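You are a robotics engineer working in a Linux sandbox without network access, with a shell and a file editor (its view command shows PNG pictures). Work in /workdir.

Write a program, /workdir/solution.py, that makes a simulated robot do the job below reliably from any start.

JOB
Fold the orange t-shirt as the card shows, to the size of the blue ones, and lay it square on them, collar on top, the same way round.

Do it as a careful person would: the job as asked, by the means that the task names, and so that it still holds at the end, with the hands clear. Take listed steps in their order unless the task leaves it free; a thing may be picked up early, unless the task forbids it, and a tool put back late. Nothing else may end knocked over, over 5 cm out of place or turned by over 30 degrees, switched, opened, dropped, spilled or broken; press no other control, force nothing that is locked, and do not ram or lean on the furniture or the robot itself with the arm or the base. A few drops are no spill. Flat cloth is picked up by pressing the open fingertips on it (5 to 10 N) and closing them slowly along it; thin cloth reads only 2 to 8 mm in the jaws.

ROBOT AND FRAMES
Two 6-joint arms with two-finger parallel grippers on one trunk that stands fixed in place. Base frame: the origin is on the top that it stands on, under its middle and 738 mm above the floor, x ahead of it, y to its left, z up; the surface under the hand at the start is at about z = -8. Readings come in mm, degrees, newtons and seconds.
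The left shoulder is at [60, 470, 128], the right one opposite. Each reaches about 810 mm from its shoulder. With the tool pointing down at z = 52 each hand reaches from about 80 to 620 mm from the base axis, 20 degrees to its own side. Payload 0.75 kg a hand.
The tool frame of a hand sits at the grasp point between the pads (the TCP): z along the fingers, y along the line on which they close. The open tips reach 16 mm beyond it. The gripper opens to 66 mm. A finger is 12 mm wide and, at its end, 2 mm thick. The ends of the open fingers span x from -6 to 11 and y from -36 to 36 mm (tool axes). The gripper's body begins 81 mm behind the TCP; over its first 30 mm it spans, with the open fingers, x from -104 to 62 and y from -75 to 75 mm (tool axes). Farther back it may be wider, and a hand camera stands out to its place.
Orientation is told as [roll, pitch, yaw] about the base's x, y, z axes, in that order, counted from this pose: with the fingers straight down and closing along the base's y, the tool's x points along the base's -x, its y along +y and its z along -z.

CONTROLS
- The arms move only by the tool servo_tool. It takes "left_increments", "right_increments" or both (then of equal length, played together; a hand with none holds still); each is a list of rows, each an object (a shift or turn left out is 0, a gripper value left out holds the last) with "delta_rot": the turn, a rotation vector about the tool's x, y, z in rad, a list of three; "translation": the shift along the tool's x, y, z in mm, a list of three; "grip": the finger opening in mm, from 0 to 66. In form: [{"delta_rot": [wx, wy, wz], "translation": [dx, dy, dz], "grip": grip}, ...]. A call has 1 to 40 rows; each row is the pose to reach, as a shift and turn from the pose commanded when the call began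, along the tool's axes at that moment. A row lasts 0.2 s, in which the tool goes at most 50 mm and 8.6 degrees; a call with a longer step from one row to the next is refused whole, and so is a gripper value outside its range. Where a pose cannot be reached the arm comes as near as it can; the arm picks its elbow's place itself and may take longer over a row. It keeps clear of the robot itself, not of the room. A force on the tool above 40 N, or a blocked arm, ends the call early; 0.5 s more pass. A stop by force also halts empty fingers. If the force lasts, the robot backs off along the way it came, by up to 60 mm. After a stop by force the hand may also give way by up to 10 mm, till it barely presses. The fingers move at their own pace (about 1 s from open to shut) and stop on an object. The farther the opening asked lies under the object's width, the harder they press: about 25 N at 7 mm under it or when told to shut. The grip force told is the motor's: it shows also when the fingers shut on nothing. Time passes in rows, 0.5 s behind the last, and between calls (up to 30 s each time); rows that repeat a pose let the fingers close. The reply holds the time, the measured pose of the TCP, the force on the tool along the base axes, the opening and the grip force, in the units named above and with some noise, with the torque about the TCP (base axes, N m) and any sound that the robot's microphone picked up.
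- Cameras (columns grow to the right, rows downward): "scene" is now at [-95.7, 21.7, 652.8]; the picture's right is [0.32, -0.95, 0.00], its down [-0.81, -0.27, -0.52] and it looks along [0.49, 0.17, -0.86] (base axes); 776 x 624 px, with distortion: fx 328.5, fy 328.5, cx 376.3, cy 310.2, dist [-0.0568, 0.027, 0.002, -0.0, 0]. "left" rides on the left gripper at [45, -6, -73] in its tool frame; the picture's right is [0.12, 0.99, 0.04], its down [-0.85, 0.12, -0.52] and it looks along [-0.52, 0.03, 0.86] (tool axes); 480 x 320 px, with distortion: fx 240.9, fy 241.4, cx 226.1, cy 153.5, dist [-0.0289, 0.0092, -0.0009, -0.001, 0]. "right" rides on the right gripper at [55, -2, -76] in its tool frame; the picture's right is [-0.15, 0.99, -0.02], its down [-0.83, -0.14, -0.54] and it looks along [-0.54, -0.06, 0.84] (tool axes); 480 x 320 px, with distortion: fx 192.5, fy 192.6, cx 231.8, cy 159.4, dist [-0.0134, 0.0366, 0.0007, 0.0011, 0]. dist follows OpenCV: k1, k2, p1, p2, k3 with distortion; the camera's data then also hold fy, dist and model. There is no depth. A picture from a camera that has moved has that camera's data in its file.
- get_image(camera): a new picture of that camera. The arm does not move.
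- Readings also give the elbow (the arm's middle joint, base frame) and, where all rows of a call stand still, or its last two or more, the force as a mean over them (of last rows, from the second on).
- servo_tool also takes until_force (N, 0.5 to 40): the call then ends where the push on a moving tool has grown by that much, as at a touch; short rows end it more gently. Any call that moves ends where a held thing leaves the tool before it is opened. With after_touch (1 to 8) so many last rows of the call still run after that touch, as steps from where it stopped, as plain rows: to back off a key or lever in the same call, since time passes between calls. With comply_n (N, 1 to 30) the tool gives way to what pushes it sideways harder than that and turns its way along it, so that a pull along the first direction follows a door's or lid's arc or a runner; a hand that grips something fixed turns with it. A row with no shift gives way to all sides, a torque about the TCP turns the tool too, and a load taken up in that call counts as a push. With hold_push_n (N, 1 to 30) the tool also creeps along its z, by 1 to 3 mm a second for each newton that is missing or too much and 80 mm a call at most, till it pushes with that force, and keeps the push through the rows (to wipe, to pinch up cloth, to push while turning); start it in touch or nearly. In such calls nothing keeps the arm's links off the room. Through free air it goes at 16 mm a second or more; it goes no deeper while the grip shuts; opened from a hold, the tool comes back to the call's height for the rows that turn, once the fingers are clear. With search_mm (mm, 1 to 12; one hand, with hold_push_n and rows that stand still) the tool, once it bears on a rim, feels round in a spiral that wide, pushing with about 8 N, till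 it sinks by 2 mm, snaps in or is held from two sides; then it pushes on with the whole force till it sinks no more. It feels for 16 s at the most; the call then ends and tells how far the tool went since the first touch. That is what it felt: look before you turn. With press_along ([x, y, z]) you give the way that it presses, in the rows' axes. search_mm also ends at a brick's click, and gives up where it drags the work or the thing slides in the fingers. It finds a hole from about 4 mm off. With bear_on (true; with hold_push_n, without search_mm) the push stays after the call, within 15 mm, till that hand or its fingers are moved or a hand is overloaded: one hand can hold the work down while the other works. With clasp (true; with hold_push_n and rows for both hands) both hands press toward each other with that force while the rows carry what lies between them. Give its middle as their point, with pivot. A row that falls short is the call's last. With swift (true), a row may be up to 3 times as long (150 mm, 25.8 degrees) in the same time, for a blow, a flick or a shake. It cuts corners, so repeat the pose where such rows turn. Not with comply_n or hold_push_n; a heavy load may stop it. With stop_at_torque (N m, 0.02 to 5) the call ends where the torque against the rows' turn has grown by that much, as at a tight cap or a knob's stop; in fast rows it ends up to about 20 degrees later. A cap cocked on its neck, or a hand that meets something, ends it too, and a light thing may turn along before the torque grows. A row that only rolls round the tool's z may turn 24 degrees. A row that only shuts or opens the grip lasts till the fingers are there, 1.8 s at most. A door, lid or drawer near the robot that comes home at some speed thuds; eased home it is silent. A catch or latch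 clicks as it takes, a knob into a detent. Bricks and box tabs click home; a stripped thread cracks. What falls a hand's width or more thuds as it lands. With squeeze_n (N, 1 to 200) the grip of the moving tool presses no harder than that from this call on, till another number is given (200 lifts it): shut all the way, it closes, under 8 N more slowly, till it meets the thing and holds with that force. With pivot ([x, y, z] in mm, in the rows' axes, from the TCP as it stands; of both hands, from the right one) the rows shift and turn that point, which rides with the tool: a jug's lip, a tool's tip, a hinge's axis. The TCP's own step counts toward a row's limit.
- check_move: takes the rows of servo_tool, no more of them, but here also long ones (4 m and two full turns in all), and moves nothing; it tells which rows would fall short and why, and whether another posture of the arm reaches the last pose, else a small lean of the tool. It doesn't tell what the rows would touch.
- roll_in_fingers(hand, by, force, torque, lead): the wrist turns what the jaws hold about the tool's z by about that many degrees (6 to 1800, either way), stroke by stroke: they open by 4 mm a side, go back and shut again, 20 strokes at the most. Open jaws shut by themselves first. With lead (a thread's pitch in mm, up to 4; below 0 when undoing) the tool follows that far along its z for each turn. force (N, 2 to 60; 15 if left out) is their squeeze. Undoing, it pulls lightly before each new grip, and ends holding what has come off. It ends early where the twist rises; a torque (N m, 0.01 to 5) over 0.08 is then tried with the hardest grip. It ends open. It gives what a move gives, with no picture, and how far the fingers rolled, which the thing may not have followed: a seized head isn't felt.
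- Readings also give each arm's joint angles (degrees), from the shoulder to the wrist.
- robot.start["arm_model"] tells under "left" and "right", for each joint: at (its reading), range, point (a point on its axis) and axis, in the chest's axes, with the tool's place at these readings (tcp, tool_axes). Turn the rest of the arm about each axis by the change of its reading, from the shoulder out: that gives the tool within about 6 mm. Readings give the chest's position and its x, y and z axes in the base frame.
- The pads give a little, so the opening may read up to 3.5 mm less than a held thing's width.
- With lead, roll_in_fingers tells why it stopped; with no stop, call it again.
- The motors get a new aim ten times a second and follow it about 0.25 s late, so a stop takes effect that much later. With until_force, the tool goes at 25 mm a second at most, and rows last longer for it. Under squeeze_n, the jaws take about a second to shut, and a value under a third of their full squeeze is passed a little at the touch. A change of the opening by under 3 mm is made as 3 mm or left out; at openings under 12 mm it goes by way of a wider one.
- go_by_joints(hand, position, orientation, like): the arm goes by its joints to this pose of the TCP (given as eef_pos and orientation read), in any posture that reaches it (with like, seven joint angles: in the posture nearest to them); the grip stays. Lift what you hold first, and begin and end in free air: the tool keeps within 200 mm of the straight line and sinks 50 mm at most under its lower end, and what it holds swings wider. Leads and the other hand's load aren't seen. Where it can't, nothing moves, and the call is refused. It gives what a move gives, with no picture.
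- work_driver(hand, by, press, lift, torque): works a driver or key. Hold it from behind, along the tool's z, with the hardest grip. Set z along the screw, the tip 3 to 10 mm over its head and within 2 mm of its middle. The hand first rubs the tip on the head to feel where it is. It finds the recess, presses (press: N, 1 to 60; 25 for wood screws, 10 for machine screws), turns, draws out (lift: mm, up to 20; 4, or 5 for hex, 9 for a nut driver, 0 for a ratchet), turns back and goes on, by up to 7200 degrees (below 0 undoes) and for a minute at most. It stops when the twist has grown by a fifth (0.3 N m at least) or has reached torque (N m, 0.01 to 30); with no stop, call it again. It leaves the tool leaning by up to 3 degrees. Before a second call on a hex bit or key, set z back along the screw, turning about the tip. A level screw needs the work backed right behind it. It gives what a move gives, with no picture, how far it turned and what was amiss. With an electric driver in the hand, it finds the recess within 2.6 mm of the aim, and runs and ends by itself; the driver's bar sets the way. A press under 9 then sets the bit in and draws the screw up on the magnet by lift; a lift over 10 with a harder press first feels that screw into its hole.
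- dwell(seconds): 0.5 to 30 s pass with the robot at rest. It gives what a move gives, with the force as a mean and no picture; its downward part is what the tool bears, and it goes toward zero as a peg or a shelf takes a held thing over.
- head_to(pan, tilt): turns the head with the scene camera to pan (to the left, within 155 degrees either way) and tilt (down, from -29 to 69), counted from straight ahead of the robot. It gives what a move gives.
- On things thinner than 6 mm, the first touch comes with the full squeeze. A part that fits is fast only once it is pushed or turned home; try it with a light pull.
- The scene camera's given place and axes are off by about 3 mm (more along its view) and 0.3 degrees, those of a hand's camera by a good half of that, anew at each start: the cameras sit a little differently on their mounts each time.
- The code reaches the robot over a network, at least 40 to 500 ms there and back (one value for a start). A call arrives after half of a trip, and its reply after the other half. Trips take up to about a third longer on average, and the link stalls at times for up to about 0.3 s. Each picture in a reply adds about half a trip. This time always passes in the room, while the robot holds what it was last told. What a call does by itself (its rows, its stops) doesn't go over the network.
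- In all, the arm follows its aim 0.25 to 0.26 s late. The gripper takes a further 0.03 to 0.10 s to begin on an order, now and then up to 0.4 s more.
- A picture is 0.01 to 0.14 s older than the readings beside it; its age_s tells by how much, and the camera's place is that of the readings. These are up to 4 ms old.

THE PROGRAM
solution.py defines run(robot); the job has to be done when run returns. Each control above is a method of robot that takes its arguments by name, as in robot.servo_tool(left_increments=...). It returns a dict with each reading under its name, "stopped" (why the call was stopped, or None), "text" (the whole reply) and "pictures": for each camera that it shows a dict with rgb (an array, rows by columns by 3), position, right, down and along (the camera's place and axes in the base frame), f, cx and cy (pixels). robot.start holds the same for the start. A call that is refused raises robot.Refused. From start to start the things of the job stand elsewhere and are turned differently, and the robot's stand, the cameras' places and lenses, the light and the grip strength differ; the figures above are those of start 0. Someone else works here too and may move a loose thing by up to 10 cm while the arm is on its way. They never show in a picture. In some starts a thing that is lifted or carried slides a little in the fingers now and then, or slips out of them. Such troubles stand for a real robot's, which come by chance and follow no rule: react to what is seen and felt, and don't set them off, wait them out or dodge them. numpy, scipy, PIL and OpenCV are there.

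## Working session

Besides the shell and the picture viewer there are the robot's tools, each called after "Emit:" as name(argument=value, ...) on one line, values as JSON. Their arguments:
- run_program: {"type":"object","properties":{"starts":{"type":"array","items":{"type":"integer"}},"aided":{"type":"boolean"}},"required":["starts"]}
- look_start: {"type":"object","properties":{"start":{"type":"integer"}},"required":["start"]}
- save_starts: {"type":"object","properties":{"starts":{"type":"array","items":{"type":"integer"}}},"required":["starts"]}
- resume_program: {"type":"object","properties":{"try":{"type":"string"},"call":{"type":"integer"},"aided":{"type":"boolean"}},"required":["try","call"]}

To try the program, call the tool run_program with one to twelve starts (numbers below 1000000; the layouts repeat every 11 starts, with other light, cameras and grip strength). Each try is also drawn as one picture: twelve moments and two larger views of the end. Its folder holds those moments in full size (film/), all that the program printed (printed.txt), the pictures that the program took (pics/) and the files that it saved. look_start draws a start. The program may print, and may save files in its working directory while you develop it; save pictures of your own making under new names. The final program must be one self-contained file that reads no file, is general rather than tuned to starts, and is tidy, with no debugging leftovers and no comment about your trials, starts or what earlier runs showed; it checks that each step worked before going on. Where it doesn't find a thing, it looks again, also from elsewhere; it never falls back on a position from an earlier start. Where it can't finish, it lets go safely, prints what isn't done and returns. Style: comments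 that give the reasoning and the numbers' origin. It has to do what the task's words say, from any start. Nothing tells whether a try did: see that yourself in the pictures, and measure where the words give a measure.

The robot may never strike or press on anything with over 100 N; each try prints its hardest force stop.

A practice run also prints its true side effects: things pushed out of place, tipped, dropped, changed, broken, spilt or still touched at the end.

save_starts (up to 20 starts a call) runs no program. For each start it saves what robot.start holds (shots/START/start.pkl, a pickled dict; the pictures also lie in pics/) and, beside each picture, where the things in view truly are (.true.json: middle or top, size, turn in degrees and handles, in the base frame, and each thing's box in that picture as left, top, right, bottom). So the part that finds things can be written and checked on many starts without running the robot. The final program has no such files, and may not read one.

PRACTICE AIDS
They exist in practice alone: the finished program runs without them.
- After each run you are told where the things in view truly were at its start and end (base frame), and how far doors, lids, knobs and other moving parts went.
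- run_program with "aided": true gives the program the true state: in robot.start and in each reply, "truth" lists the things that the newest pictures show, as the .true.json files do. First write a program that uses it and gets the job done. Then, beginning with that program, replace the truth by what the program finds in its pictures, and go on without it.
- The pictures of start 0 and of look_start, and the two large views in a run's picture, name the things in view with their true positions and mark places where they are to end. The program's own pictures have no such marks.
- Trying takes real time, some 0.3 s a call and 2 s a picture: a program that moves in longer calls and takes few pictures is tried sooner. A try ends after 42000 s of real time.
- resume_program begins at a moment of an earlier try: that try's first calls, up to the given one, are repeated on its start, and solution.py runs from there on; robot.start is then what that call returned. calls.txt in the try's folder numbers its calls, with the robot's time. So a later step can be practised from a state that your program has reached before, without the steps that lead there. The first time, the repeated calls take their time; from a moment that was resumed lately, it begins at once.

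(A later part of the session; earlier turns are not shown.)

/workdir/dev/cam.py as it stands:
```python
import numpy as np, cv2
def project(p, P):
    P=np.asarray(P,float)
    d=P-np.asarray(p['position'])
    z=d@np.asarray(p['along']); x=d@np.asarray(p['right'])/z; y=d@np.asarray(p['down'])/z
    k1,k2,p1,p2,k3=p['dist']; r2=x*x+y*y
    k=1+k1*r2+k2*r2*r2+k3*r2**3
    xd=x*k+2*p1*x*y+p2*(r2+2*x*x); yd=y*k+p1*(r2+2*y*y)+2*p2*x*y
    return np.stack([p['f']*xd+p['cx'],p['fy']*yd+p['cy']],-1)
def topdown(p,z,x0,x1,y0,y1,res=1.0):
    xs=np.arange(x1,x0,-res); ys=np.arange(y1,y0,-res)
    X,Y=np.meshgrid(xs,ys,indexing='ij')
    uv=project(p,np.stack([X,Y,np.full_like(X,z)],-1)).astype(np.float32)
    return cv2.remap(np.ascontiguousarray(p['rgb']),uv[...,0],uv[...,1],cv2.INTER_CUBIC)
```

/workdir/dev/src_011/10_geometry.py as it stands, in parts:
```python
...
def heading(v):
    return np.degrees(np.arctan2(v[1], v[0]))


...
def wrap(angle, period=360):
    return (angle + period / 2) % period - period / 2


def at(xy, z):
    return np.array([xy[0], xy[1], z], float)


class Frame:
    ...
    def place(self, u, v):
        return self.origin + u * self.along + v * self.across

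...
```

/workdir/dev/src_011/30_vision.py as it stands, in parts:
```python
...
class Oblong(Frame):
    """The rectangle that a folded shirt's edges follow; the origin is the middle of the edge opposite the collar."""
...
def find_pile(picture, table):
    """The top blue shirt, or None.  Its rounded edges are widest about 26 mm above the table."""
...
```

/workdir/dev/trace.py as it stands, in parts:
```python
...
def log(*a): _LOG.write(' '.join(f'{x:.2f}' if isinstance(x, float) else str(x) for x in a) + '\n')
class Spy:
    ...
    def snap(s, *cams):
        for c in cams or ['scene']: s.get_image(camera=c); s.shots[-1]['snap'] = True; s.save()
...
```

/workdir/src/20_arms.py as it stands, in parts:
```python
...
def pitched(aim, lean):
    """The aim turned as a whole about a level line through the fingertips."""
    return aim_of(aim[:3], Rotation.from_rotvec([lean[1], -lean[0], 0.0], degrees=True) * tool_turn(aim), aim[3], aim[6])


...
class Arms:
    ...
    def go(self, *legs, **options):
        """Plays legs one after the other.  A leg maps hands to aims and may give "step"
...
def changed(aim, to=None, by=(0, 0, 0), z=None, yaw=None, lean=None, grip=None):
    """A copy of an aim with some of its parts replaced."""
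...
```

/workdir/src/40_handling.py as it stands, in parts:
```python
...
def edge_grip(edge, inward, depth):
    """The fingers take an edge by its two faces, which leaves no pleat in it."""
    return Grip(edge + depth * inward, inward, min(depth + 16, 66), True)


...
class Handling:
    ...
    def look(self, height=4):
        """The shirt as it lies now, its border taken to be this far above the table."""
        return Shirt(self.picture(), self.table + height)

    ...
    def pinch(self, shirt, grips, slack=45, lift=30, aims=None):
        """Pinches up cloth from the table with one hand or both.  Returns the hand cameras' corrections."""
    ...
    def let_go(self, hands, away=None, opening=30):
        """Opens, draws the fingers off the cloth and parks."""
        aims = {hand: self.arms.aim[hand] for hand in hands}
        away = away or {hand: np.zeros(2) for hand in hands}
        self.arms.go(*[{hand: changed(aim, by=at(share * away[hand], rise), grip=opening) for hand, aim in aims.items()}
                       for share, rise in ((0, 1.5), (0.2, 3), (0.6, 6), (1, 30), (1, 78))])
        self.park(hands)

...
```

```bash
cd /workdir && cat src/50_spreading.py src/60_folding.py
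```

```text
# ---------------------------------------------------------------------------
# Step 1 of the card: face down, spread flat.
# ---------------------------------------------------------------------------

HEM_X = 122.0    # the spread shirt reaches from here, just before the trunk, to the end of the arms' common reach


class Spreading(Handling):
    def feel_table(self):
        """Sets both hands down on bare spots, a little deeper each time, till the table holds them up."""
        colours = level_map(self.picture(), 0.0)
        room = ndimage.distance_transform_edt(~(largest(is_orange(colours)) | largest(is_blue(colours))))
        aims = {}
        for hand in HANDS:
            spots = np.array([(x, y * SIDE[hand]) for y in (130, 200, 270, 340) for x in (440, 480, 330, 140)], float)
            spot = spots[np.argmax(np.minimum(value_at(room, spots), 60))]
            aims[hand] = changed(parked(hand), to=at(spot, 0), yaw=heading(outward(hand, spot)), grip=20)
        aims = self.hover(aims, 20)
        for z in range(-2, -40, -5):
            self.arms.go({**{hand: changed(aim, z=z) for hand, aim in aims.items()}, "step": 8})
            self.floor = {hand: self.arms.measured(hand)[2] for hand in HANDS}
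            if min(self.floor.values()) > z + 1.5:
                break
        self.table = float(np.mean(list(self.floor.values())))
        self.park()

    def place_pile(self, picture):
        """Finds the pile, and from it the side of the table and the lane in which there is room to work."""
        self.pile = find_pile(picture, self.table)
        self.far_hand = "left" if self.pile.middle[1] < 0 else "right"
        self.pile_hand = OTHER[self.far_hand]
        self.side = SIDE[self.far_hand]
        x, y = self.pile.points[:, 0], self.pile.points[:, 1] * self.side
        self.edge = float(y.max())
        self.lane = self.side * max(0.0, float((y + np.interp(x - HEM_X, [215, 235, 320], [172, 205, 243])).max()))

    def survey(self):
        for hand in HANDS:
            self.arms.jump(hand, parked(hand))
        self.robot.head_to(pan=0, tilt=54)
        self.feel_table()
        self.place_pile(self.picture())

    def draw_out(self):
        """Takes the heap in its middle and drags it away from the pile, so that an end of the shirt trails."""
        arms, side = self.arms, self.side
        middle = self.look(35).points.mean(0)
        hand = self.far_hand if middle[1] * side > -30 else self.pile_hand
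        aim = changed(parked(hand), to=at(middle, self.table + 48), yaw=heading(outward(hand, middle)))
        arms.go({hand: changed(aim, z=140)}, {hand: aim, "step": 35},
                *[{hand: changed(aim, by=[0, 0, -1.5 * k], grip=0)} for k in (1, 2, 3, 4)],
                {hand: changed(aim, z=200, grip=0)})
        self.check_hold([hand])
        y = max(-70, self.edge + 80)
        arms.go({hand: self.carried(hand, [320, side * y, 370])},
                {hand: self.carried(hand, [320, side * (y + 320), 45]), "step": 45})
        self.let_go([hand])

    def pass_on(self, hand):
        """Lets the shirt hang from one hand, trails its lowest point on the table and takes that with the other."""
        arms, other = self.arms, OTHER[hand]
        if hand == self.pile_hand:
            y = max(-90, self.edge + 60)
            hang, end = np.array([255, 150]), np.array([255 + np.sqrt(250**2 - (150 - y) ** 2), y])
        else:
            hang = np.array([300, max(-20, self.edge + 90)])
            end = hang + [0, 270]
        hang, end = hang * [1, self.side], end * [1, self.side]
        if arms.aim[other][6] == 0:
            aside = arms.aim[hand][:2] + 50 * SIDE[hand] * unit(self.span())
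            arms.go({hand: self.carried(hand, at(aside, 330))},
                    {hand: self.carried(hand, at(aside, 420)), other: changed(arms.aim[other], grip=50)})
        arms.go({hand: self.carried(hand, at(hang, 520)), other: parked(other)}, {},
                {hand: self.carried(hand, at(end, 250)), "step": 40})
        self.check_hold([hand])
        shirt = self.look()
        self.pinch(shirt, {other: corner_grip(shirt, shirt.farthest([0, SIDE[other]]), 17)})

    def lay_diagonally(self, shirt, direction):
        """From any grip the lowest point is a far end of the shirt, so passing it on ends with one hand at a
        corner of the hem and the other at the opposite shoulder.  Laid down so, it shows a third corner."""
        arms, side = self.arms, self.side
        tip = shirt.farthest(direction)
        if not self.stances({self.pile_hand: corner_grip(shirt, tip, 17)}, 90)[1]:
            self.fetch(shirt, tip, np.array([300, side * max(0, self.edge + 80)]) - tip)
            shirt = self.look()
            tip = shirt.farthest([0, -side])
        self.pinch(shirt, {self.pile_hand: corner_grip(shirt, tip, 17)}, slack=90)
        self.pass_on(self.pile_hand)
        self.pass_on(self.far_hand)
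        y = side * (max(-90, self.edge + 45) + 235)
        arms.go(self.pair([360, y], 340, 400))
        width = self.stretch(480)
        arms.go(self.pair([490, y], 310, width), {**self.pair([225, y], 30, width), "step": 45})
        self.let_go(HANDS)
        return "diagonal" if width > 450 else "unknown"

    def lay_by_corners(self, shirt, left, right):
        """Lets the shirt hang from two corners, if it can be with the left hand at the first, and lays it
        down toward the robot.  Their distance tells whether they are the hem's or end a side."""
        for a, b in ((left, right), (right, left)):
            grips = {hand: corner_grip(shirt, tip, 13, 40) for hand, tip in zip(HANDS, (a, b))}
            if abs(wrap(heading(a - b) - 90)) < 140 and self.stances(grips, 90)[1]:
                break
        else:
            self.fetch(shirt, max(left, right, key=np.linalg.norm), np.array([300, self.lane]) - (left + right) / 2)
            return "unknown"
        self.pinch(shirt, grips, slack=90)
        self.lift_pair(np.array([340, self.lane]), 445)
        width = self.stretch(max(340, np.linalg.norm(self.span())))

        def leg(x, z, step=45):
            return {**self.pair([x, self.lane], z, width), "step": step}

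        if width > 322:
            self.arms.go(leg(530, 430), leg(225, 45), leg(170, 14, 30))
        else:
            # Hanging sleeves flop to the side that last faced the table.  A dip the
            # other way round brings them to the upper side, where they fall open.
            self.arms.go(leg(530, self.dip, 40), leg(550, 425))
            self.robot.snap()  #DEV
            self.arms.go(leg(HEM_X + 70, 40), leg(HEM_X, 12, 30))
        self.let_go(HANDS, away={hand: np.array([-6, 15 * SIDE[hand]]) for hand in HANDS})
        return "side" if width > 322 else "hem"

    def fetch(self, shirt, tip, way):
        hand = "left" if tip[1] + way[1] / 2 > 0 else "right"
        self.pinch(shirt, {hand: corner_grip(shirt, tip)}, slack=90)
        self.arms.go({hand: self.carried(hand, at(tip + way, 50))})
        self.let_go([hand])

    def draw_sleeves(self, shirt, spread):
        """Draws the sleeves apart and a little forward, which takes the folds out of the shoulders."""
        self.pinch(shirt, {hand: corner_grip(shirt, shirt.farthest(SIDE[hand] * spread.across + 0.6 * spread.along), 11, 36)
                           for hand in HANDS}, lift=20)
        pull = {hand: SIDE[hand] * spread.across * 18 + spread.along * 12 for hand in HANDS}
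        self.arms.go({hand: changed(self.arms.aim[hand], by=at(pull[hand], 0)) for hand in HANDS}, {})
        self.let_go(HANDS, away={hand: 0.5 * pull[hand] for hand in HANDS})

    def turn_face_down(self, shirt, spread):
        """Lays the shirt sideways from the shoulders, front first, so that the hem can be taken the other way round."""
        grips = {hand: corner_grip(shirt, shirt.farthest(0.5 * SIDE[hand] * spread.across + spread.along,
                                                          spread.place(spread.length - 25, 130 * SIDE[hand]), 30)) for hand in HANDS}
        self.pinch(shirt, grips)
        width = dist(grips["left"].point, grips["right"].point)
        angle, y = 90 - 90 * self.side, max(-40, self.edge + 70)
        self.lift_pair(np.array([300, self.side * y]), 420, angle)
        self.arms.go({**self.pair([290, self.side * 220], 130, width, angle), "step": 40},
                     self.pair([290, self.side * 220], 60, width, angle))
        self.let_go(HANDS)

    def spread_step(self, shirt, done):
        """Takes the next step toward the spread shirt; returns its name, or None when the shirt lies ready."""
        hem, side = shirt.hem(), self.side
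        if done[-1] == "diagonal":
            corner, third = shirt.farthest([-0.3, -side]), shirt.farthest([1, -0.5 * side])
            if dist(corner, third) > 170:
                likely_hem = shirt.notch(corner, third) < 18 and dist(corner, third) < HEM + 20
                return self.lay_by_corners(shirt, *((third, corner) if side > 0 or (likely_hem and self.prefer) else (corner, third)))
        elif done[-1] == "side" and hem is None:
            hem = (shirt.farthest([side, -1.5 * side]), shirt.farthest([-side, -1.5 * side]))[::-1]
        if hem is None or dist(*hem) < 170:
            return self.lay_diagonally(shirt, [(0.8, 0, -0.5)[len(done) % 3], -side])
        spread = Spread(shirt) if shirt.area > 100000 and abs(heading(hem[0] - hem[1]) - 90) < 25 else None
        if spread is None or spread.length < 355:
            return self.lay_by_corners(shirt, *(hem[::-1] if shirt.print_area() > 300 and done[-1] != "turn" else hem))
        log('spread', spread.width, spread.length, heading(spread.along), shirt.area, *spread.sleeves.values())  #DEV
        if shirt.print_area() > 1500:
            self.turn_face_down(shirt, spread)
            return "turn"
        if (spread.length < 405 or spread.width < 280 or min(spread.sleeves.values()) < 195) and done[-2:] != ["hem", "hem"] and done[-1] != "sleeves":
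            return self.lay_by_corners(shirt, *hem)
        if done[-1] != "sleeves" and self.draw:
            self.draw_sleeves(shirt, spread)
            return "sleeves"
        return None


# ---------------------------------------------------------------------------
# Steps 2 to 4 of the card.
# ---------------------------------------------------------------------------


class Folding(Spreading):
    def sweep(self, points, z, lean=0.0, step=32, turn=0.0):
        """A leg that takes holding hands to points at a height above the table."""
        return {**apart({hand: self.tilted(hand, at(point, self.floor[hand] + z), lean, turn)
                         for hand, point in points.items()}), "step": step}

    def fold_side(self, shirt, spread, side):
        """Folds one side in by its sleeve and its corner of the hem; the edge stays taut between the hands."""
        arms, inward = self.arms, -side * spread.across
        corner, sleeve = shirt.farthest(-inward - spread.along), shirt.farthest(0.6 * spread.along - inward)
        sleeve_hand = "left" if side > 0 else "right"
        hem_hand = OTHER[sleeve_hand]
        grips = {sleeve_hand: edge_grip(sleeve, -shirt.pointing(sleeve), 22), hem_hand: corner_grip(shirt, corner, 11, 34)}
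        shifts = self.pinch(shirt, grips, slack=60, lift=14)
        self.robot.snap(*HANDS)  #DEV
        # The first fold is also the chance to draw the shirt to where both hands reach its other side.
        drag = -inward * (np.clip(abs(spread.origin[1]) - 50, 0, 60) if side != self.side else 0)
        half = self.pile.width / 2
        hinges, radii = {}, {}
        for hand, grip in grips.items():
            radii[hand] = side * spread.local(grip.point)[1] - half
            hinges[hand] = grip.point + shifts[hand] + drag + radii[hand] * inward
        log('fold', drag, *radii.values(), [g.scoop for g in grips.values()])  #DEV

        def leg(across, up, rest, lean):
            return {**apart({hand: self.tilted(hand, at(
                hinges[hand] + inward * (across * radii[hand] - max(across, 0) * 20) - spread.along * 6 * (hand == hem_hand),
                self.floor[hand] + up * radii[hand] + rest + (5 if hand == sleeve_hand else 0)),
                -inward * lean * (1 if hand == hem_hand else 0.3)) for hand in HANDS}), "step": 32}

        arms.go(leg(-0.75, 0.5, 35, 35), leg(0, 0.75, 28, 70))
        self.robot.snap()  #DEV
        arms.go(leg(0.9, 0.2, 32, 70), leg(1, 0, 20, 60))
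        self.robot.snap('scene', hem_hand)  #DEV
        self.check_hold(HANDS)
        self.let_go(HANDS, away={hand: 20 * inward for hand in HANDS}, opening=24)
        spread.origin = spread.origin + drag

    def end_grips(self, shirt, oblong, end, depth):
        """Grips of both hands on one end of an oblong (1 at the collar, -1 opposite), a little in from its corners."""
        u, v = oblong.local(shirt.points)
        u, grips = end * u, {}
        for side in (1, -1):
            out = np.median(border(u, side * v, u.max() - 60, u.max() - 25)) - 24
            edge = oblong.place(end * np.median(border(side * v, u, out - 10, out + 10)), side * out)
            grips["left" if side * oblong.along[0] > 0 else "right"] = edge_grip(edge, -end * oblong.along, depth)
        return grips

    def fold_hem_up(self, shirt, along):
        arms, strip = self.arms, Oblong(shirt.points, along)
        log('strip', strip.width, strip.length, heading(strip.along))  #DEV
        grips = self.end_grips(shirt, strip, -1, 26)
        shifts = self.pinch(shirt, grips, slack=45, lift=14)
        self.robot.snap(*HANDS)  #DEV
        apart_by = dist(grips["left"].point, grips["right"].point) + 8

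        def leg(frame, u, z, lean=0):
            return self.sweep({hand: frame.place(u, SIDE[hand] * apart_by / 2) + shifts[hand] for hand in HANDS},
                              z, -lean * frame.along)

        arms.go(leg(strip, 45, 120), leg(strip, 50, 215), leg(strip, 120, 195))
        self.check_hold(HANDS)
        lying = self.look().points
        lying = Oblong(lying[strip.local(lying)[0] > strip.local(lying)[0].max() - 70], strip.along)
        collar = Frame(lying.place(lying.length, 0), strip.along)
        log('collar', collar.origin, strip.local(collar.origin))  #DEV
        collar = Frame(np.array(self.robot.T['neck'][:2]) + 4 * strip.along, strip.along)  #DEV
        arms.go(leg(collar, -130, 135, 10), leg(collar, -55, 65, 20), leg(collar, -28, 28, 20))
        self.robot.snap()  #DEV
        self.let_go(HANDS, away={hand: 25 * strip.along for hand in HANDS}, opening=26)

    def turn_over(self, shirt, along):
        arms, packet = self.arms, Oblong(shirt.points, along)
        log('packet', packet.width, packet.length, heading(packet.along))  #DEV
        grips = self.end_grips(shirt, packet, 1, 40)
        shifts = self.pinch(shirt, grips, slack=30, lift=14)
        self.robot.snap('scene', *HANDS)  #DEV
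        apart_by = dist(grips["left"].point, grips["right"].point) + 6

        def leg(u, z, lean=0):
            return self.sweep({hand: packet.place(u, SIDE[hand] * apart_by / 2) + shifts[hand] for hand in HANDS},
                              z, lean * packet.along)

        arms.go(leg(packet.length - 50, 120), leg(packet.length - 50, 225))
        self.robot.snap()  #DEV
        arms.go(leg(packet.length - 70, 180, 15), leg(packet.length - 140, 120, 30))
        self.robot.snap()  #DEV
        arms.go(leg(packet.length - 220, 50, 45), leg(packet.length - 250, 16, 45))
        self.robot.snap()  #DEV
        self.let_go(HANDS, away={hand: -40 * packet.along for hand in HANDS}, opening=40)


Job = Folding
```

```bash
cd /workdir && cat dev/trace.py dev/res.py dev/build.sh dev/b1.py dev/b2.py dev/b3.py dev/exp5.py dev/ids.py dev/lib.py dev/looks.py dev/seq.py dev/sh2.py dev/runmock.py
```

```text
# ===== development tracing (not part of the final program) =====
import pickle as _pickle, time as _time, sys as _sys
np.set_printoptions(precision=1, suppress=True, linewidth=220)
_LOG = open('log.txt', 'w', buffering=1)
def log(*a): _LOG.write(' '.join(f'{x:.2f}' if isinstance(x, float) else str(x) for x in a) + '\n')
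class Spy:
    def __init__(s, robot):
        s.r = robot; s.start = robot.start; s.Refused = robot.Refused; s.n = 0; s.t0 = _time.time(); s.T = None; s.B = None; s.shots = []; s.job = None; s.marks = []; s.see(robot.start)
    def see(s, o):
        for th in o.get('truth') or []:
            if 'orange' in th['name']: s.T = th
        b = [th for th in o.get('truth') or [] if 'blue' in th['name']]
        if b: s.B = max(b, key=lambda t: t['top_z'])
    def __getattr__(s, name):
        def call(**kw):
            f = _sys._getframe(1); st = []
            while f and f.f_code.co_name not in ('run', '<module>'):
                if f.f_code.co_name not in ('go', '_play', 'do', 'attempt', 'picture', 'look', 'snap', 'work', '<lambda>', 'spread_step'): st.append(f.f_code.co_name)
                f = f.f_back
            tag = '.'.join(st[:3][::-1])
            try: o = getattr(s.r, name)(**kw)
            except s.Refused as e: log('REFUSED', tag, e); raise
            s.n += 1; s.see(o)
            line = f"{s.n} t={o.get('time_s')} r={_time.time()-s.t0:.0f} {name[:5]} {tag}"
            for h in HANDS:
                if name != 'check_move' and (h + '_increments' in kw or kw.get('hand') == h):
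                    a = Arms.__new__(Arms); a.reply = o
                    line += f" | {h[0]} {a.measured(h)} g{o[h+'_grip_force']:.0f} F{np.round(o[h+'_ft_force']).astype(int)}"
            if name == 'get_image':
                p = o['pictures'][kw['camera']]
                s.shots.append(dict(tag=tag, n=s.n, cam=kw['camera'], pic={k: v for k, v in p.items() if k != 'rgb'}, T=s.T, B=s.B, marks=[],
                                    st={h: v.copy() for h, v in s.job.arms.aim.items()}, z=getattr(s.job, 'table', -5), yc=getattr(s.job, 'lane', 0),
                                    job={k: v for k, v in vars(s.job).items() if isinstance(v, (int, float, str, dict))}))
                s.save()
                if s.T and kw['camera'] == 'scene': line += f" {np.array(s.T['own_corners'] + [s.T['neck']]).astype(int).tolist()} open {s.T['lies_open']} top {s.T['top_z']}"
            log(' '.join(line.split()))
            extra = [x for x in o['text'].split('\n') if x and not x.startswith(('time_s', 'left_', 'right_', 'chest', 'head', 'left joints', 'right joints', 'stops so', 'picture'))]
            if extra and name != 'get_image': log('   TEXT', extra)
            return o
        return call
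    def note(s, *a):
        log('   note', *a); s.shots[-1]['note'] = a; s.save()
    def snap(s, *cams):
        for c in cams or ['scene']: s.get_image(camera=c); s.shots[-1]['snap'] = True; s.save()
    def save(s): _pickle.dump(s.shots, open('shots.pkl', 'wb'))
    def mark(s, *pts):
        sc = [x for x in s.shots if x['cam'] == 'scene' and not x.get('snap')]
        if sc: sc[-1]['marks'].append(np.array([np.asarray(p, float)[:2] for p in pts])); s.save()
# res.py TRY CALL body.py : builds solution.py that restores the job state of that moment and runs body(job, robot)
import sys,pickle,glob,numpy as np
tr,call,body=sys.argv[1],int(sys.argv[2]),sys.argv[3]
S=pickle.load(open(f'/workdir/runs/{tr}/shots.pkl','rb'))
s=min(S,key=lambda s:abs(s['n']-call)); assert s['n']==call,[x['n'] for x in S]
def plain(v):
    if isinstance(v,dict): return {k:plain(x) for k,x in v.items()}
    return v.tolist() if hasattr(v,'tolist') else v
src=''.join(open(f).read() for f in sorted(glob.glob('/workdir/src/*.py'))+['/workdir/dev/trace.py',body])
src+=f'''
def run(robot):
    robot = Spy(robot); robot.n = {call}; job = robot.job = Job(robot)
    vars(job).update({plain(s['job'])!r})
    job.arms.aim = {{h: np.array(v) for h, v in {plain(s['st'])!r}.items()}}; job.arms.unsure = set()
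    if type(robot.r).__name__ == 'Mock': robot.r.restore(job, tool_pose)
    try: body(job, robot)
    except Trouble as e: log('TROUBLE', e); robot.snap()
'''
open('/workdir/solution.py','w').write(src)
#!/bin/sh
cd /workdir && cat src/*.py dev/trace.py dev/ids.py $1 > solution.py
def body(job, robot):
    shirt = job.look(); job.pile = find_pile(shirt.picture, job.table); spread = Spread(shirt)
    job.fold_side(shirt, spread, -job.side)
    job.fold_side(job.look(), spread, job.side)
    job.fold_hem_up(job.look(8), spread.along)
    job.turn_over(job.look(14), spread.along)
    job.look(14)
def body(job, robot):
    arms = job.arms; base = {h: changed(arms.aim[h], lean=[0, -24 * SIDE[h]], yaw=-90 * SIDE[h]) for h in HANDS}
    def leg(x, z, lean=0):
        return {**{h: pitched(changed(base[h], to=[x], z=job.floor[h] + z), [lean, 0]) for h in HANDS}, 'step': 32}
    arms.go(leg(410, 215, 10), leg(390, 165, 15), leg(320, 110, 30), leg(250, 50, 38), leg(225, 16, 38))
    robot.snap('scene', 'left')
    job.let_go(HANDS, away={hand: np.array([-40., 0]) for hand in HANDS}, opening=40)
    job.look(14)
def body(job, robot):
    arms = job.arms; shirt = job.look(14); job.pile = find_pile(shirt.picture, job.table)
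    job.pinch_options = dict(squeeze_n=20)
    job.correction = lambda hand, *a: np.array({'left': (2, 1.5), 'right': (-4, 4.5)}[hand])
    grips = {'left': edge_grip(np.array([385, 76.]), np.array([0, -1.]), 36), 'right': edge_grip(np.array([385, -100.]), np.array([0, 1.]), 44)}
    shifts = job.pinch(shirt, grips, lift=14, aims={h: np.array([*grips[h].point, job.floor[h], 0, 0, -SIDE[h] * 22, 0]) for h in HANDS})
    robot.snap()
    def leg(x, z, lean, turn):
        return {**{hand: np.array([*(np.array([x, -8 + SIDE[hand] * 56]) + shifts[hand]), job.floor[hand] + z, -SIDE[hand] * turn, 0, -SIDE[hand] * lean, 0]) for hand in HANDS}, 'step': 32}
    arms.go(leg(380, 40, 40, 15), leg(375, 110, 55, 60), leg(390, 205, 55, 90))
    robot.snap()
    arms.go(leg(375, 150, 55, 110), leg(315, 100, 55, 140), leg(255, 50, 48, 170), leg(230, 16, 42, 180))
    robot.snap('scene', 'left')
    job.let_go(HANDS, away={hand: np.array([0, 50. * SIDE[hand]]) for hand in HANDS}, opening=40)
    job.look(14)
def run(robot):
    sid = start_id(robot); k = min(sid, 11)
    robot = Spy(robot); job = robot.job = Folding(robot)
    job.dip = (205, 255)[k // 6]; job.draw = k % 2 == 1; job.side_grip = k // 2 % 2; job.hem_grip = k % 3; job.turn_grip = (k + k // 3) % 3; job.prefer = k not in (6,)
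    log('variants dip', job.dip, 'draw', job.draw, 'side', job.side_grip, 'hem', job.hem_grip, 'turn', job.turn_grip)
    job.survey()
    def attempt(f, tries=1):
        for _ in range(tries):
            try: return f()
            except Trouble as e:
                log('TROUBLE', e); job.let_go(HANDS)
        return 'trouble'
    import os
    if os.environ.get('FLAT'):
        robot.r.flat(HEM_X - 12, job.lane); done = ['hem', 'hem']
    else:
        attempt(job.draw_out)
        done = ['a', 'b', attempt(lambda: job.lay_diagonally(job.look(), [0, -job.side]))]
    while done[-1]:
        shirt = job.look()
        if job.arms.reply['time_s'] > 215 and done[-1] not in ('hem', 'sleeves') or job.arms.reply['time_s'] > 250: return
        done.append(attempt(lambda: job.spread_step(shirt, done))); log('STEP', done[-1])
    spread = Spread(shirt)
    attempt(lambda: job.fold_side(job.look(), spread, -job.side), 2)
    attempt(lambda: job.fold_side(job.look(), spread, job.side), 2)
    if attempt(lambda: job.fold_hem_up(job.look(8), spread), 2): return
    attempt(lambda: job.turn_onto_pile(job.look(14), spread), 2)
    job.look(50)
IDS={(328.5, 376.3): 0, (356.0, 381.0): 1, (390.5, 367.2): 2, (360.6, 369.3): 3, (440.2, 391.4): 4, (360.6, 394.2): 5, (445.2, 386.9): 6, (381.0, 400.6): 7, (365.7, 403.1): 8, (357.1, 386.6): 9, (382.6, 374.0): 10, (358.3, 381.7): 11, (392.0, 376.8): 12, (397.6, 408.8): 13, (394.1, 390.3): 14, (438.1, 400.0): 15, (395.9, 401.7): 16, (385.1, 401.4): 17, (385.6, 386.0): 18, (416.6, 379.8): 19}
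def start_id(robot):
    p=robot.start['pictures']['scene']; return IDS.get((p['f'],p['cx']),-1)
import sys,glob; sys.path.insert(0,'/workdir/dev')
from util import *
import util as U
for f in sorted(glob.glob('/workdir/src/*.py')): exec(compile(open(f).read(),f,'exec'))
def crop(img,c,r,sc=1.0):
    r=np.broadcast_to(r,2)
    im=cv2.getRectSubPix(np.ascontiguousarray(img),(int(2*r[1]),int(2*r[0])),(float(MAP_Y-c[1]-.5),float(MAP_X-c[0]-.5)))
    im=cv2.resize(im,None,fx=sc,fy=sc,interpolation=cv2.INTER_AREA if sc<1 else cv2.INTER_CUBIC)
    return im,(lambda q:(int(round((c[1]+r[1]-q[1])*sc)),int(round((c[0]+r[0]-q[0])*sc))))
def u8(col): return np.clip(col*215,0,255).astype(np.uint8)
def poly(im,f,pts,col,closed=True): cv2.polylines(im,[np.array([f(q) for q in pts],np.int32)],closed,col,1,cv2.LINE_AA)
import sys; sys.path.insert(0,'/workdir/dev')
from sh2 import *
run,starts=sys.argv[1:3]; res=float(sys.argv[3]) if len(sys.argv)>3 else 2.6; ncol=int(sys.argv[4]) if len(sys.argv)>4 else 8
snap=len(sys.argv)>5 and sys.argv[5]=='1'; lo=int(sys.argv[6]) if len(sys.argv)>6 else 20
ims=[]
for d in dirs(run,starts):
    S=shots(d); row=[tile(d,s,res,(280,300)) for s in S if s['cam']=='scene' and s['n']>lo and (s['tag']=='' or (snap and s.get('snap')))]
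    ims+=row
grid(ims,ncol)
import sys; sys.path.insert(0,'/workdir/dev')
from sh2 import *
# seq.py run start:lo-hi,start:lo-hi res ncol half
run=sys.argv[1]; res=float(sys.argv[3]); ncol=int(sys.argv[4]); h=int(sys.argv[5]) if len(sys.argv)>5 else 200
ims=[]
for part in sys.argv[2].split(','):
    st,r=part.split(':'); lo,hi=map(int,r.split('-'))
    for d in dirs(run,st):
        ims+=[tile(d,s,res,(h,h)) for s in shots(d) if lo<=s['n']<=hi and (s['cam']=='scene' or len(sys.argv)>6)]
grid(ims,ncol)
# usage: sh2.py RUN starts res ncol selector   selector: python expr on (S, k, s) list -> indexes
import sys; sys.path.insert(0,'/workdir/dev')
from util import *
def dirs(run,starts):
    ds=sorted(sum([glob.glob(f'/workdir/runs/{r}_*') for r in run.split(',')],[]),key=lambda d:(int(d.split('start')[1].split('_')[0]),d))
    return [d for d in ds if starts=='all' or d.split('start')[1].split('_')[0] in starts.split(',')]
def air(s): return any(v[2]>60 and v[-1]<1 for v in s['st'].values())
def tile(d,s,res,half=(280,280),cen=None,dz=4):
    p=load(s)
    if s['cam']!='scene':
        k=2*half[1]/res/480; im=cv2.resize(p['rgb'],None,fx=k,fy=k,interpolation=cv2.INTER_AREA)
    elif air(s) and s.get('snap'):
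        c=project(p,np.mean([v[:3]-[0,0,min(v[2]/2,130)] for v in s['st'].values() if v[-1]<1],0)); r=int(half[1]*.62)
        im=cv2.resize(cv2.getRectSubPix(p['rgb'],(2*r,int(2*r*half[0]/half[1])),(float(c[0]),float(c[1]))),(int(2*half[1]/res),int(2*half[0]/res)),interpolation=cv2.INTER_CUBIC)
    else:
        c=cen if cen is not None else (np.array(s['T']['centre']) if s.get('T') else s.get('cen',(320,0)))
        if half[0]>=270: c=(320,c[1])
        im=topdown(p,s.get('z',-5)+dz,c[0]-half[0],c[0]+half[0],c[1]-half[1],c[1]+half[1],res); f=lambda q:(int((c[1]+half[1]-q[1])/res),int((c[0]+half[0]-q[0])/res))
        if s.get('T'):
            for q,col in zip(s['T']['own_corners']+[s['T']['neck']],[(255,0,0)]*2+[(0,200,0)]*2+[(0,0,255)]): cv2.circle(im,f(q),2,col,-1)
        for m in s.get('marks',[]):
            cv2.polylines(im,[np.array([f(q) for q in m],np.int32)],False,(0,255,255),1)
    return label(im,d.split('start')[1]+f" #{s.get('n','')} "+s['tag'][-18:]+(f" t{s['T']['top_z']-s['z']:.0f}" if s.get('T') else ''),.4)
import sys,os,runpy,time,shutil,traceback; sys.path.insert(0,'/workdir/dev')
from mock import *
state=sys.argv[1]
for st in map(int,sys.argv[2].split(',')):
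    d=f'/workdir/runs/mock_start{st}'; shutil.rmtree(d,ignore_errors=True); os.makedirs(d+'/pics'); os.chdir(d); t=time.time()
    m=Mock(st,state,seed=st+100*int(sys.argv[3]) if len(sys.argv)>3 else st)
    try: runpy.run_path('/workdir/solution.py')['run'](m)
    except Exception: traceback.print_exc()
    S=pickle.load(open('shots.pkl','rb')) if os.path.exists('shots.pkl') else []
    for k,(im,s) in enumerate(zip(m.pics[1:],S)): cv2.imwrite(f'pics/{k+1:03d}_{s["cam"]}.png',im[:,:,::-1])
    print('start',st,'robot s',round(m.t),'busy',round(m.busy),'real',round(time.time()-t))
```

```bash
cd /workdir && ls runs/ | tail -30; ls runs/019_start6; tail -20 runs/019_start6/calls.txt; cat runs/019_start6/log.txt | cut -c1-260 | tail -30
```

```text
011_start10
011_start17
011_start2
011_start3
011_start4
011_start5
011_start6
011_start7
011_start8
011_start9
012_start6
013_start7
014_start6
015_start6
016_start6
017_start6
018_start6
019_start6
mock_start0
mock_start1
mock_start10
mock_start17
mock_start2
mock_start3
mock_start4
mock_start5
mock_start6
mock_start7
mock_start8
mock_start9
calls.txt
film
film.png
log.txt
pics
printed.txt
shots.pkl
solution.py
98 172.4 s get_image
99 175.1 s servo_tool
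100 175.2 s get_image
101 178.1 s servo_tool
102 178.2 s get_image
103 179.9 s servo_tool
104 184.1 s servo_tool
105 184.2 s get_image
106 184.4 s get_image
107 188.3 s servo_tool
108 191.2 s servo_tool
109 193.4 s servo_tool
110 193.6 s get_image
111 193.8 s get_image
112 196.9 s servo_tool
113 197.0 s get_image
114 197.2 s get_image
115 198.9 s servo_tool
116 202.6 s servo_tool
117 202.7 s get_image
GAP 6.90 76.24
112 t=196.9 r=43 servo body | l [224.9 59.9 12.5 -98.5 34.9 -24.3 5. ] g18 F[ 1 -2 3] | r [222.5 -51. 12.3 98.5 35. 26.1 5.8] g20 F[1 4 4]
113 t=None r=46 get_i body [[219, -36, 32], [225, 27, 13], [290, 59, 4], [348, 20, 0], [230, 4, 22]] open 0.23 top 47.0
114 t=None r=50 get_i body
GAP 4.81 37.71
115 t=198.9 r=68 servo body.let_go | l [185.8 66.2 74.1 -99.3 34.6 -22.5 40. ] g0 F[ 1 0 -7] | r [184.4 -57.2 74.4 99. 35.5 24.2 39.8] g0 F[ 1 0 -7]
GAP 4.81 37.71
116 t=202.6 r=71 servo body.let_go.park | l [297.4 438.7 226.7 -0.3 -0.8 -0.1 49. ] g0 F[-6 -1 -6] | r [ 297.3 -440.2 223.7 0.4 -0.7 -0.2 48.8] g0 F[-8 1 -7]
117 t=None r=72 get_i body [[208, -34, 22], [222, 25, 12], [291, 59, 4], [348, 20, 0], [222, -1, 17]] open 0.25 top 43.0
```

View /workdir/runs/019_start6/film.png

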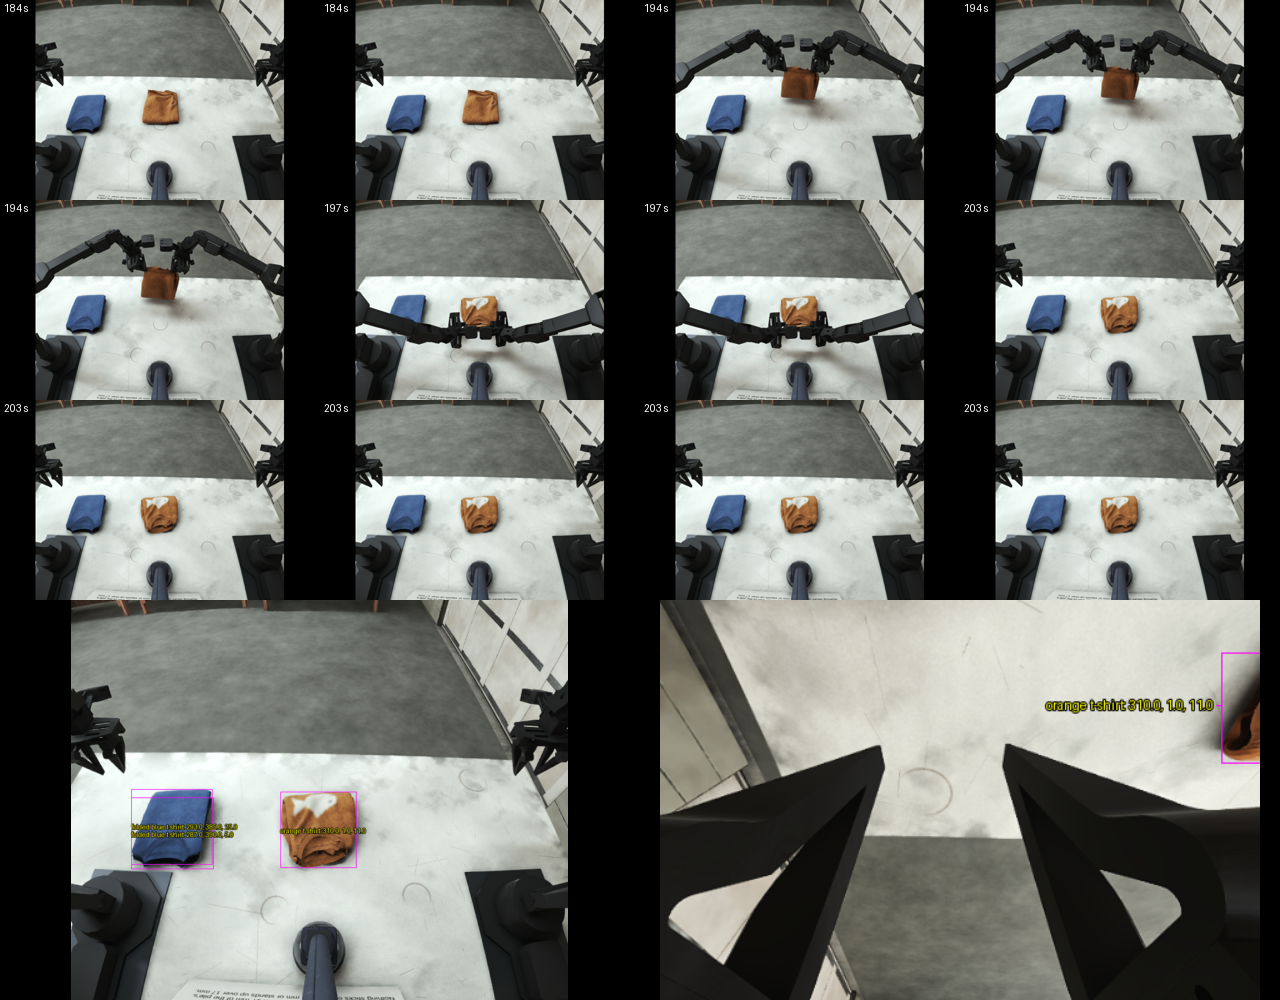

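```bash
cd /workdir && cat > dev/b4.py <<'EOF'
def body(job, robot):
    arms = job.arms; shirt = job.look(14); pile = job.pile = find_pile(shirt.picture, job.table)
    job.pinch_options = dict(squeeze_n=20)
    bias = np.array((2, 1.5)); job.correction = lambda hand, *a: bias
    packet = Oblong(shirt.points, [-1, 0]); h = 'left'
    log('packet', packet.origin, packet.width, packet.length, heading(packet.along), 'pile', pile.origin, pile.width, pile.length, heading(pile.along))
    job.pinch(shirt, {h: edge_grip(packet.origin, packet.along, 40)}, slack=0, lift=14)
    robot.snap('scene')
    base = changed(arms.aim[h], lean=0)
    turn = wrap(heading(pile.along) - heading(packet.along))
    def leg(frame, u, z, lean=0, turn=0, step=32):
        return {h: pitched(changed(base, to=at(frame.place(u, 0) + bias, job.floor[h] + z), yaw=base[3] + turn), lean * frame.along), 'step': step}
    arms.go(leg(packet, 45, 100, 20))
    robot.snap('scene')
    arms.go(leg(packet, 90, 240), leg(pile, 140, 250, 0, turn))
    robot.snap('scene', 'right')
    arms.go(leg(pile, 185, 225, 10, turn), leg(pile, 140, 190, 20, turn, 20), leg(pile, 75, 140, 30, turn), leg(pile, 35, 90, 35, turn), leg(pile, 25, 58, 35, turn))
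    robot.snap('scene')
    job.let_go([h], away={h: -40 * pile.along}, opening=45)
    job.look(54)
EOF
python3 dev/res.py 019_start6 117 dev/b4.py && sed -n 1,133p dev/mock.py && cat dev/util.py
```

```text
"""Crude offline stand-in: ideal arms + single-layer PBD cloth. Only for catching coding errors."""
import sys,pickle,json,os; sys.path.insert(0,'/workdir/dev')
from util import *
from scipy.spatial import Delaunay
HALF=np.array([[0,0],[147,0],[140,255],[172,240],[222,305],[128,385],[55,402],[50,412],[0,400]],float)
if os.path.exists('/workdir/dev/half.npy'): HALF=np.load('/workdir/dev/half.npy')
POLY=np.vstack([HALF[1:],(HALF*[-1,1])[-2:0:-1]])
def mesh(h=19):
    B=np.vstack([np.linspace(a,b,max(1,round(np.linalg.norm(b-a)/h)),endpoint=False) for a,b in zip(POLY,np.roll(POLY,-1,0))])
    c=POLY.astype(np.float32)
    I=[(x+(j%2)*h/2,y) for j,y in enumerate(np.arange(0,430,h*.866)) for x in np.arange(-14*h,260,h)]
    U=np.vstack([B,[p for p in I if cv2.pointPolygonTest(c,(float(p[0]),float(p[1])),True)>h*.5]])
    T=Delaunay(U).simplices; T=T[[cv2.pointPolygonTest(c,tuple(map(float,U[t].mean(0))),True)>1 for t in T]]
    return U,T
U,TRI=mesh()
ED={}
for t in TRI:
    for k in range(3): ED.setdefault(tuple(sorted((t[k],t[k-1]))),[]).append(t[k-2])
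E=np.array(list(ED)); EB=np.array([v for v in ED.values() if len(v)==2])
def colour(E):
    out=[]
    for e in E:
        for used,l in out:
            if e[0] not in used and e[1] not in used: used.update(e); l.append(e); break
        else: out.append((set(e),[e]))
    return [(np.array(l)[:,0],np.array(l)[:,1],np.linalg.norm(U[np.array(l)[:,0]]-U[np.array(l)[:,1]],axis=1)) for _,l in out]
CE,CB=colour(E),colour(EB)
near=lambda p:int(np.linalg.norm(U-p,axis=1).argmin())
KEY=[near(HALF[1]*[-1,1]),near(HALF[1]),near(HALF[4]),near(HALF[4]*[-1,1]),near(HALF[-1])]
class Mock:
    class Refused(Exception): pass
    def __init__(s,start,state='heap',seed=0,sol=None):
        s.rng=np.random.default_rng(seed); s.sol=sol
        s0=pickle.load(open(f'/workdir/shots/{start}/start.pkl','rb')); s.cam=s0['pictures']['scene']
        th=json.load(open(f'/workdir/shots/{start%11}/pics/000_scene.true.json'))['things']
        s.blue=sorted([t for t in th if 'blue' in t['name']],key=lambda t:t['top_z']); c=[t for t in th if 'orange' in t['name']][0]['centre']
        s.z=s.blue[1]['top_z']-40; s.t=0; s.busy=0; s.pics=[]
        s.pose={h:(np.array(s0[h+'_eef_pos'],float),rpy(*s0[h+'_orientation'])) for h in('left','right')}
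        s.grip={h:66. for h in s.pose}; s.held={}; s.land=np.zeros(len(U))
        s.pilepoly=np.array(s.blue[1]['corners'],np.float32)[:,:2]
        if state=='heap':
            a=s.rng.uniform(0,6.28); W=(U-U.mean(0))@np.array([[np.cos(a),np.sin(a)],[-np.sin(a),np.cos(a)]])*[1,s.rng.choice([-1,1])]
            s.X=np.column_stack([W+c[:2],np.full(len(U),s.z+450.)])+s.rng.normal(0,2,(len(U),3)); s.V=np.zeros_like(s.X)
            i=s.rng.integers(len(U)); p=np.array([c[0],c[1],s.z+450.]); s.X+=p-s.X[i]
            for k in range(260): s.step({0:([i],(p-[0,0,max(0,k-120)*3])[None])})
            for k in range(30): s.step({})
        else:
            y0=100 if s.blue[1]['centre'][1]<0 else -90
            s.X=np.column_stack([U[:,1]+120,y0-U[:,0]*(-1 if state=='down' else 1),np.full(len(U),s.z+2.)]); s.V=np.zeros_like(s.X)
        s.start={**s.reply(),'arm_model':s0['arm_model'],'pictures':{'scene':s.render()}}
    def restore(s,job,tool_pose):
        s.head_to(0,54); s.flat(110,job.lane)
        for h,a in job.arms.aim.items(): s.pose[h]=tool_pose(a); s.grip[h]=a[6]
    def flat(s,x,y):
        s.X=np.column_stack([U[:,1]+x,y+U[:,0],np.full(len(U),s.z+2.)]); s.V=np.zeros_like(s.X); s.held={}
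    def step(s,pins,dt=.02):
        s.V[:,2]-=9810*dt; s.V*=.93; P=s.X+s.V*dt; w=np.ones(len(U))
        for i,p in pins.values(): w[i]=0; P[i]=p
        a=s.pilepoly; e=np.roll(a,-1,0)-a; d=s.X[:,None,:2]-a; cr=e[:,0]*d[...,1]-e[:,1]*d[...,0]
        floor=s.z+2+38*((cr>0).all(1)|(cr<0).all(1))
        on=(P[:,2]<floor)&(w>0); P[on,:2]=s.X[on,:2]; P[on,2]=floor[on]+s.rng.uniform(0,.5,on.sum()); w[on]=.3
        for it in range(3):
            for i,p in pins.values():
                d=P-p[0]; L=np.linalg.norm(d,axis=1)+1e-9; P-=d*(np.maximum(0,1-1.02*np.linalg.norm(U-U[i[0]],axis=1)/L)*(w>0))[:,None]
            for grp,k in([(CB,.12)] if it==0 else [])+[(CE,1.)]:
                for a,b,r in grp:
                    d=P[a]-P[b]; L=np.sqrt((d*d).sum(1))+1e-9; d*=(k*(L-r)/L/(w[a]+w[b]+1e-9))[:,None]
                    P[a]-=d*w[a,None]; P[b]+=d*w[b,None]
            P[:,2]=np.maximum(P[:,2],floor)
        m=P[:,:2]-s.X[:,:2]; L=np.linalg.norm(m,axis=1)+1e-9; P[on,:2]-=(m*np.minimum(1,1.2/L)[:,None])[on]
        s.clock=getattr(s,'clock',0)+1; s.land[P[:,2]>floor+14]=s.clock
        s.V=(P-s.X)/dt; s.X=P
    def truth(s):
        X=np.round(s.X)
        return [dict(name='orange t-shirt',centre=X.mean(0).round().tolist(),own_corners=X[KEY[:4]].tolist(),neck=X[KEY[4]].tolist(),top_z=X[:,2].max(),lies_open=.5,corners=X[KEY[:4]].tolist())]+s.blue[::-1]
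    def reply(s):
        o={'stopped':None,'text':'','pictures':{},'time_s':round(s.t,1),'truth':s.truth()}
        for h,(p,R) in s.pose.items():
            o[h+'_eef_pos']=s.actual(h).tolist(); o[h+'_orientation']=Rot.from_matrix(R@DOWN).as_euler('xyz',degrees=True).tolist()
            o[h+'_opening']=max(s.grip[h],4 if h in s.held else 0); o[h+'_grip_force']=20*(s.grip[h]<1); o[h+'_ft_force']=[0,0,4+max(0,s.actual(h)[2]-p[2])]
        return o
    def actual(s,h):
        p,R=s.pose[h]; p=p+[0,0,max(0,s.z-(p[2]+16*R[2,2]))]
        if len(s.held)==2:
            o='left' if h=='right' else 'right'; d=p+16*R[:,2]-s.pose[o][0]-16*s.pose[o][1][:,2]; L=np.linalg.norm(d)
            m=np.linalg.norm(U[s.held[h]][:,None]-U[s.held[o]][None],axis=-1).min()+10
            if L>m: p=p-d/L*(L-m)*.4
        return p
    def go_by_joints(s,hand,position,orientation):
        s.pose[hand]=(np.array(position),rpy(*orientation)); s.t+=1.5; return s.reply()
    def dwell(s,seconds): s.t+=seconds; return s.reply()
    def check_move(s,**k): return {**s.reply(),'text':'all rows are reached'}
    def head_to(s,pan,tilt):
        a,t=np.radians([pan,tilt]); u=np.array([np.cos(a),np.sin(a),0]); al=u*np.cos(t)-[0,0,np.sin(t)]; r=np.array([u[1],-u[0],0])
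        s.cam={**s.cam,'along':al,'right':r,'down':np.cross(al,r),'position':np.array([-88,70*u[1],657.])}; s.t+=1.2; return s.reply()
    def servo_tool(s,swift=False,**kw):
        inc={k.split('_')[0]:v for k,v in kw.items() if k.endswith('increments')}; json.dumps(kw)
        n={len(v) for v in inc.values()}; assert len(n)==1 and 1<=max(n)<=40
        base=dict(s.pose); f=3 if swift else 1; awake=0
        for k in range(max(n)+2):
            prev={h:s.actual(h)+16*s.pose[h][1][:,2] for h in s.pose}
            for h,rows in inc.items():
                r=rows[min(k,len(rows)-1)]; p0,R0=base[h]; p=p0+R0@r['translation']; R=R0@Rot.from_rotvec(r['delta_rot']).as_matrix()
                assert np.linalg.norm(p-s.pose[h][0])<=50*f and np.degrees(Rot.from_matrix(R.T@s.pose[h][1]).magnitude())<=8.6*f
                s.pose[h]=(p,R); g=r.get('grip',s.grip[h]); assert 0<=g<=66
                tip=p+16*R[:,2]
                if tip[2]<s.z-20: print('MOCK: deep',h,tip)
                if g<3 and s.grip[h]>=3:
                    d=np.linalg.norm(s.X[:,:2]-tip[:2],axis=1)+np.maximum(0,abs(s.X[:,2]-tip[2])-50)
                    i=np.nonzero(d<max(13,d.min()+1))[0]
                    if d.min()<22: s.held[h]=i[np.argsort(d[i])]
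                if g>8: s.held.pop(h,None)
                s.grip[h]=g
            if s.held: awake=4
            if awake:
                awake-=1; s.busy+=.2; cur={h:s.actual(h)+16*s.pose[h][1][:,2] for h in s.held}
                for j in range(1,11): s.step({h:(i,np.tile(prev[h]+(cur[h]-prev[h])*j/10+[0,0,4],(len(i),1))) for h,i in s.held.items()})
            s.t+=.2
        return s.reply()
    def render(s):
        im=np.full((624,776,3),200,np.uint8); px=lambda P:np.round(project(s.cam,P)*16).astype(np.int32)
        for t in s.blue:
            C=np.array(t['corners'],float); i=np.argsort(C[:,2]); a=C[i[:2],:2].mean(0); b=C[i[2:],:2].mean(0); u=(b-a)/np.linalg.norm(b-a); v=np.array([-u[1],u[0]])
            f=lambda L:px(np.array([[*(a+u*y+v*x),t['top_z']-10] for x,y in L]))
            cv2.fillPoly(im,[f([(-75,8),(75,8),(82,16),(89,195),(55,212),(50,222),(25,213),(0,211),(-25,213),(-50,222),(-55,212),(-89,195),(-82,16)])],(70,110,180),cv2.LINE_AA,4)
            cv2.polylines(im,[f([(55*np.cos(q),212-52*np.sin(q)) for q in np.linspace(0,3.14,12)])],False,(55,88,145),6,cv2.LINE_AA,4)
        X=s.X; n=np.cross(X[TRI[:,1]]-X[TRI[:,0]],X[TRI[:,2]]-X[TRI[:,0]]); front=(n*(s.cam['position']-X[TRI[:,0]])).sum(1)>0
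        c=U[TRI].mean(1); fish=((c[:,0]/52)**2+((c[:,1]-275)/24)**2<1)&~front; wave=(abs(c[:,0])<55)&(abs(c[:,1]-228)<5)&~front
        uv=px(X)
        for k in np.argsort(s.land[TRI].mean(1)+X[TRI,2].mean(1)*.01):
            cv2.fillConvexPoly(im,uv[TRI[k]],(205,205,195) if fish[k] else (70,55,65) if wave[k] else (190,110,40),8,4)
        s.pics.append(im); return {**s.cam,'rgb':im}
    def get_image(s,camera): s.t+=.2; return {**s.reply(),'pictures':{camera:s.render()}}
import pickle,glob,cv2,numpy as np,json,sys,os
sys.path.insert(0,'/workdir/dev')
from cam import *
from scipy.spatial.transform import Rotation as Rot
np.set_printoptions(precision=1,suppress=True,linewidth=200)
DOWN=np.diag([-1.,1.,-1.])
def rpy(r=0,p=0,y=0): return Rot.from_euler('xyz',[r,p,y],degrees=True).as_matrix()@DOWN
def shots(d):
    S=pickle.load(open(d+'/shots.pkl','rb'))
    fs=sorted(f for f in glob.glob(d+'/pics/*.png') if not os.path.basename(f).startswith('000'))
    fs=fs[len(fs)-len(S):]
    for s,f in zip(S,fs):
        assert s['cam'] in os.path.basename(f),(f,s['cam'])
        s['file']=f
    return S
def load(s):
    p=dict(s['pic']); p['rgb']=cv2.imread(s['file'])[:,:,::-1].copy(); return p
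def grid(ims,n,out='/workdir/pics/a.png'):
    h=max(i.shape[0] for i in ims); w=max(i.shape[1] for i in ims)
    ims=[np.pad(i,((0,h-i.shape[0]),(0,w-i.shape[1]),(0,0))) for i in ims]
    ims+= [np.zeros_like(ims[0])]*(-len(ims)%n)
    cv2.imwrite(out,np.vstack([np.hstack(ims[k:k+n]) for k in range(0,len(ims),n)])[:,:,::-1])
def label(im,t,sc=.45):
    im=np.ascontiguousarray(im); cv2.putText(im,t,(3,14),0,sc,(0,0,0),3); cv2.putText(im,t,(3,14),0,sc,(0,255,0),1); return im
```

Emit:
resume_program(try="019_start6", call=117, aided=true)

```text
start 6: the program ran to its end; ended at 225 s after 14 calls; force stops 0; side effects: none; picture: runs/020_start6/film.png
truly, at the start (base frame, mm): orange t-shirt middle [270.0, 3.0, 24.0], its own corners (two of the hem, then the upper outer ends) [[277.0, 54.0, -3.0], [289.0, -11.0, -4.0], [312.0, -75.0, -3.0], [217.0, 57.0, -3.0]], the middle of its top edge [270.0, -54.0, 17.0], 20% lying open; folded blue t-shirt middle [293.0, 385.0, 25.0]; folded blue t-shirt middle [287.0, 390.0, 5.0]
truly, at the end (base frame, mm): orange t-shirt middle [322.0, 401.0, 56.0], its own corners (two of the hem, then the upper outer ends) [[256.0, 310.0, 39.0], [261.0, 384.0, 35.0], [298.0, 461.0, 57.0], [361.0, 418.0, 46.0]], the middle of its top edge [243.0, 422.0, 77.0], 19% lying open; folded blue t-shirt middle [293.0, 385.0, 25.0]; folded blue t-shirt middle [287.0, 390.0, 5.0]
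```

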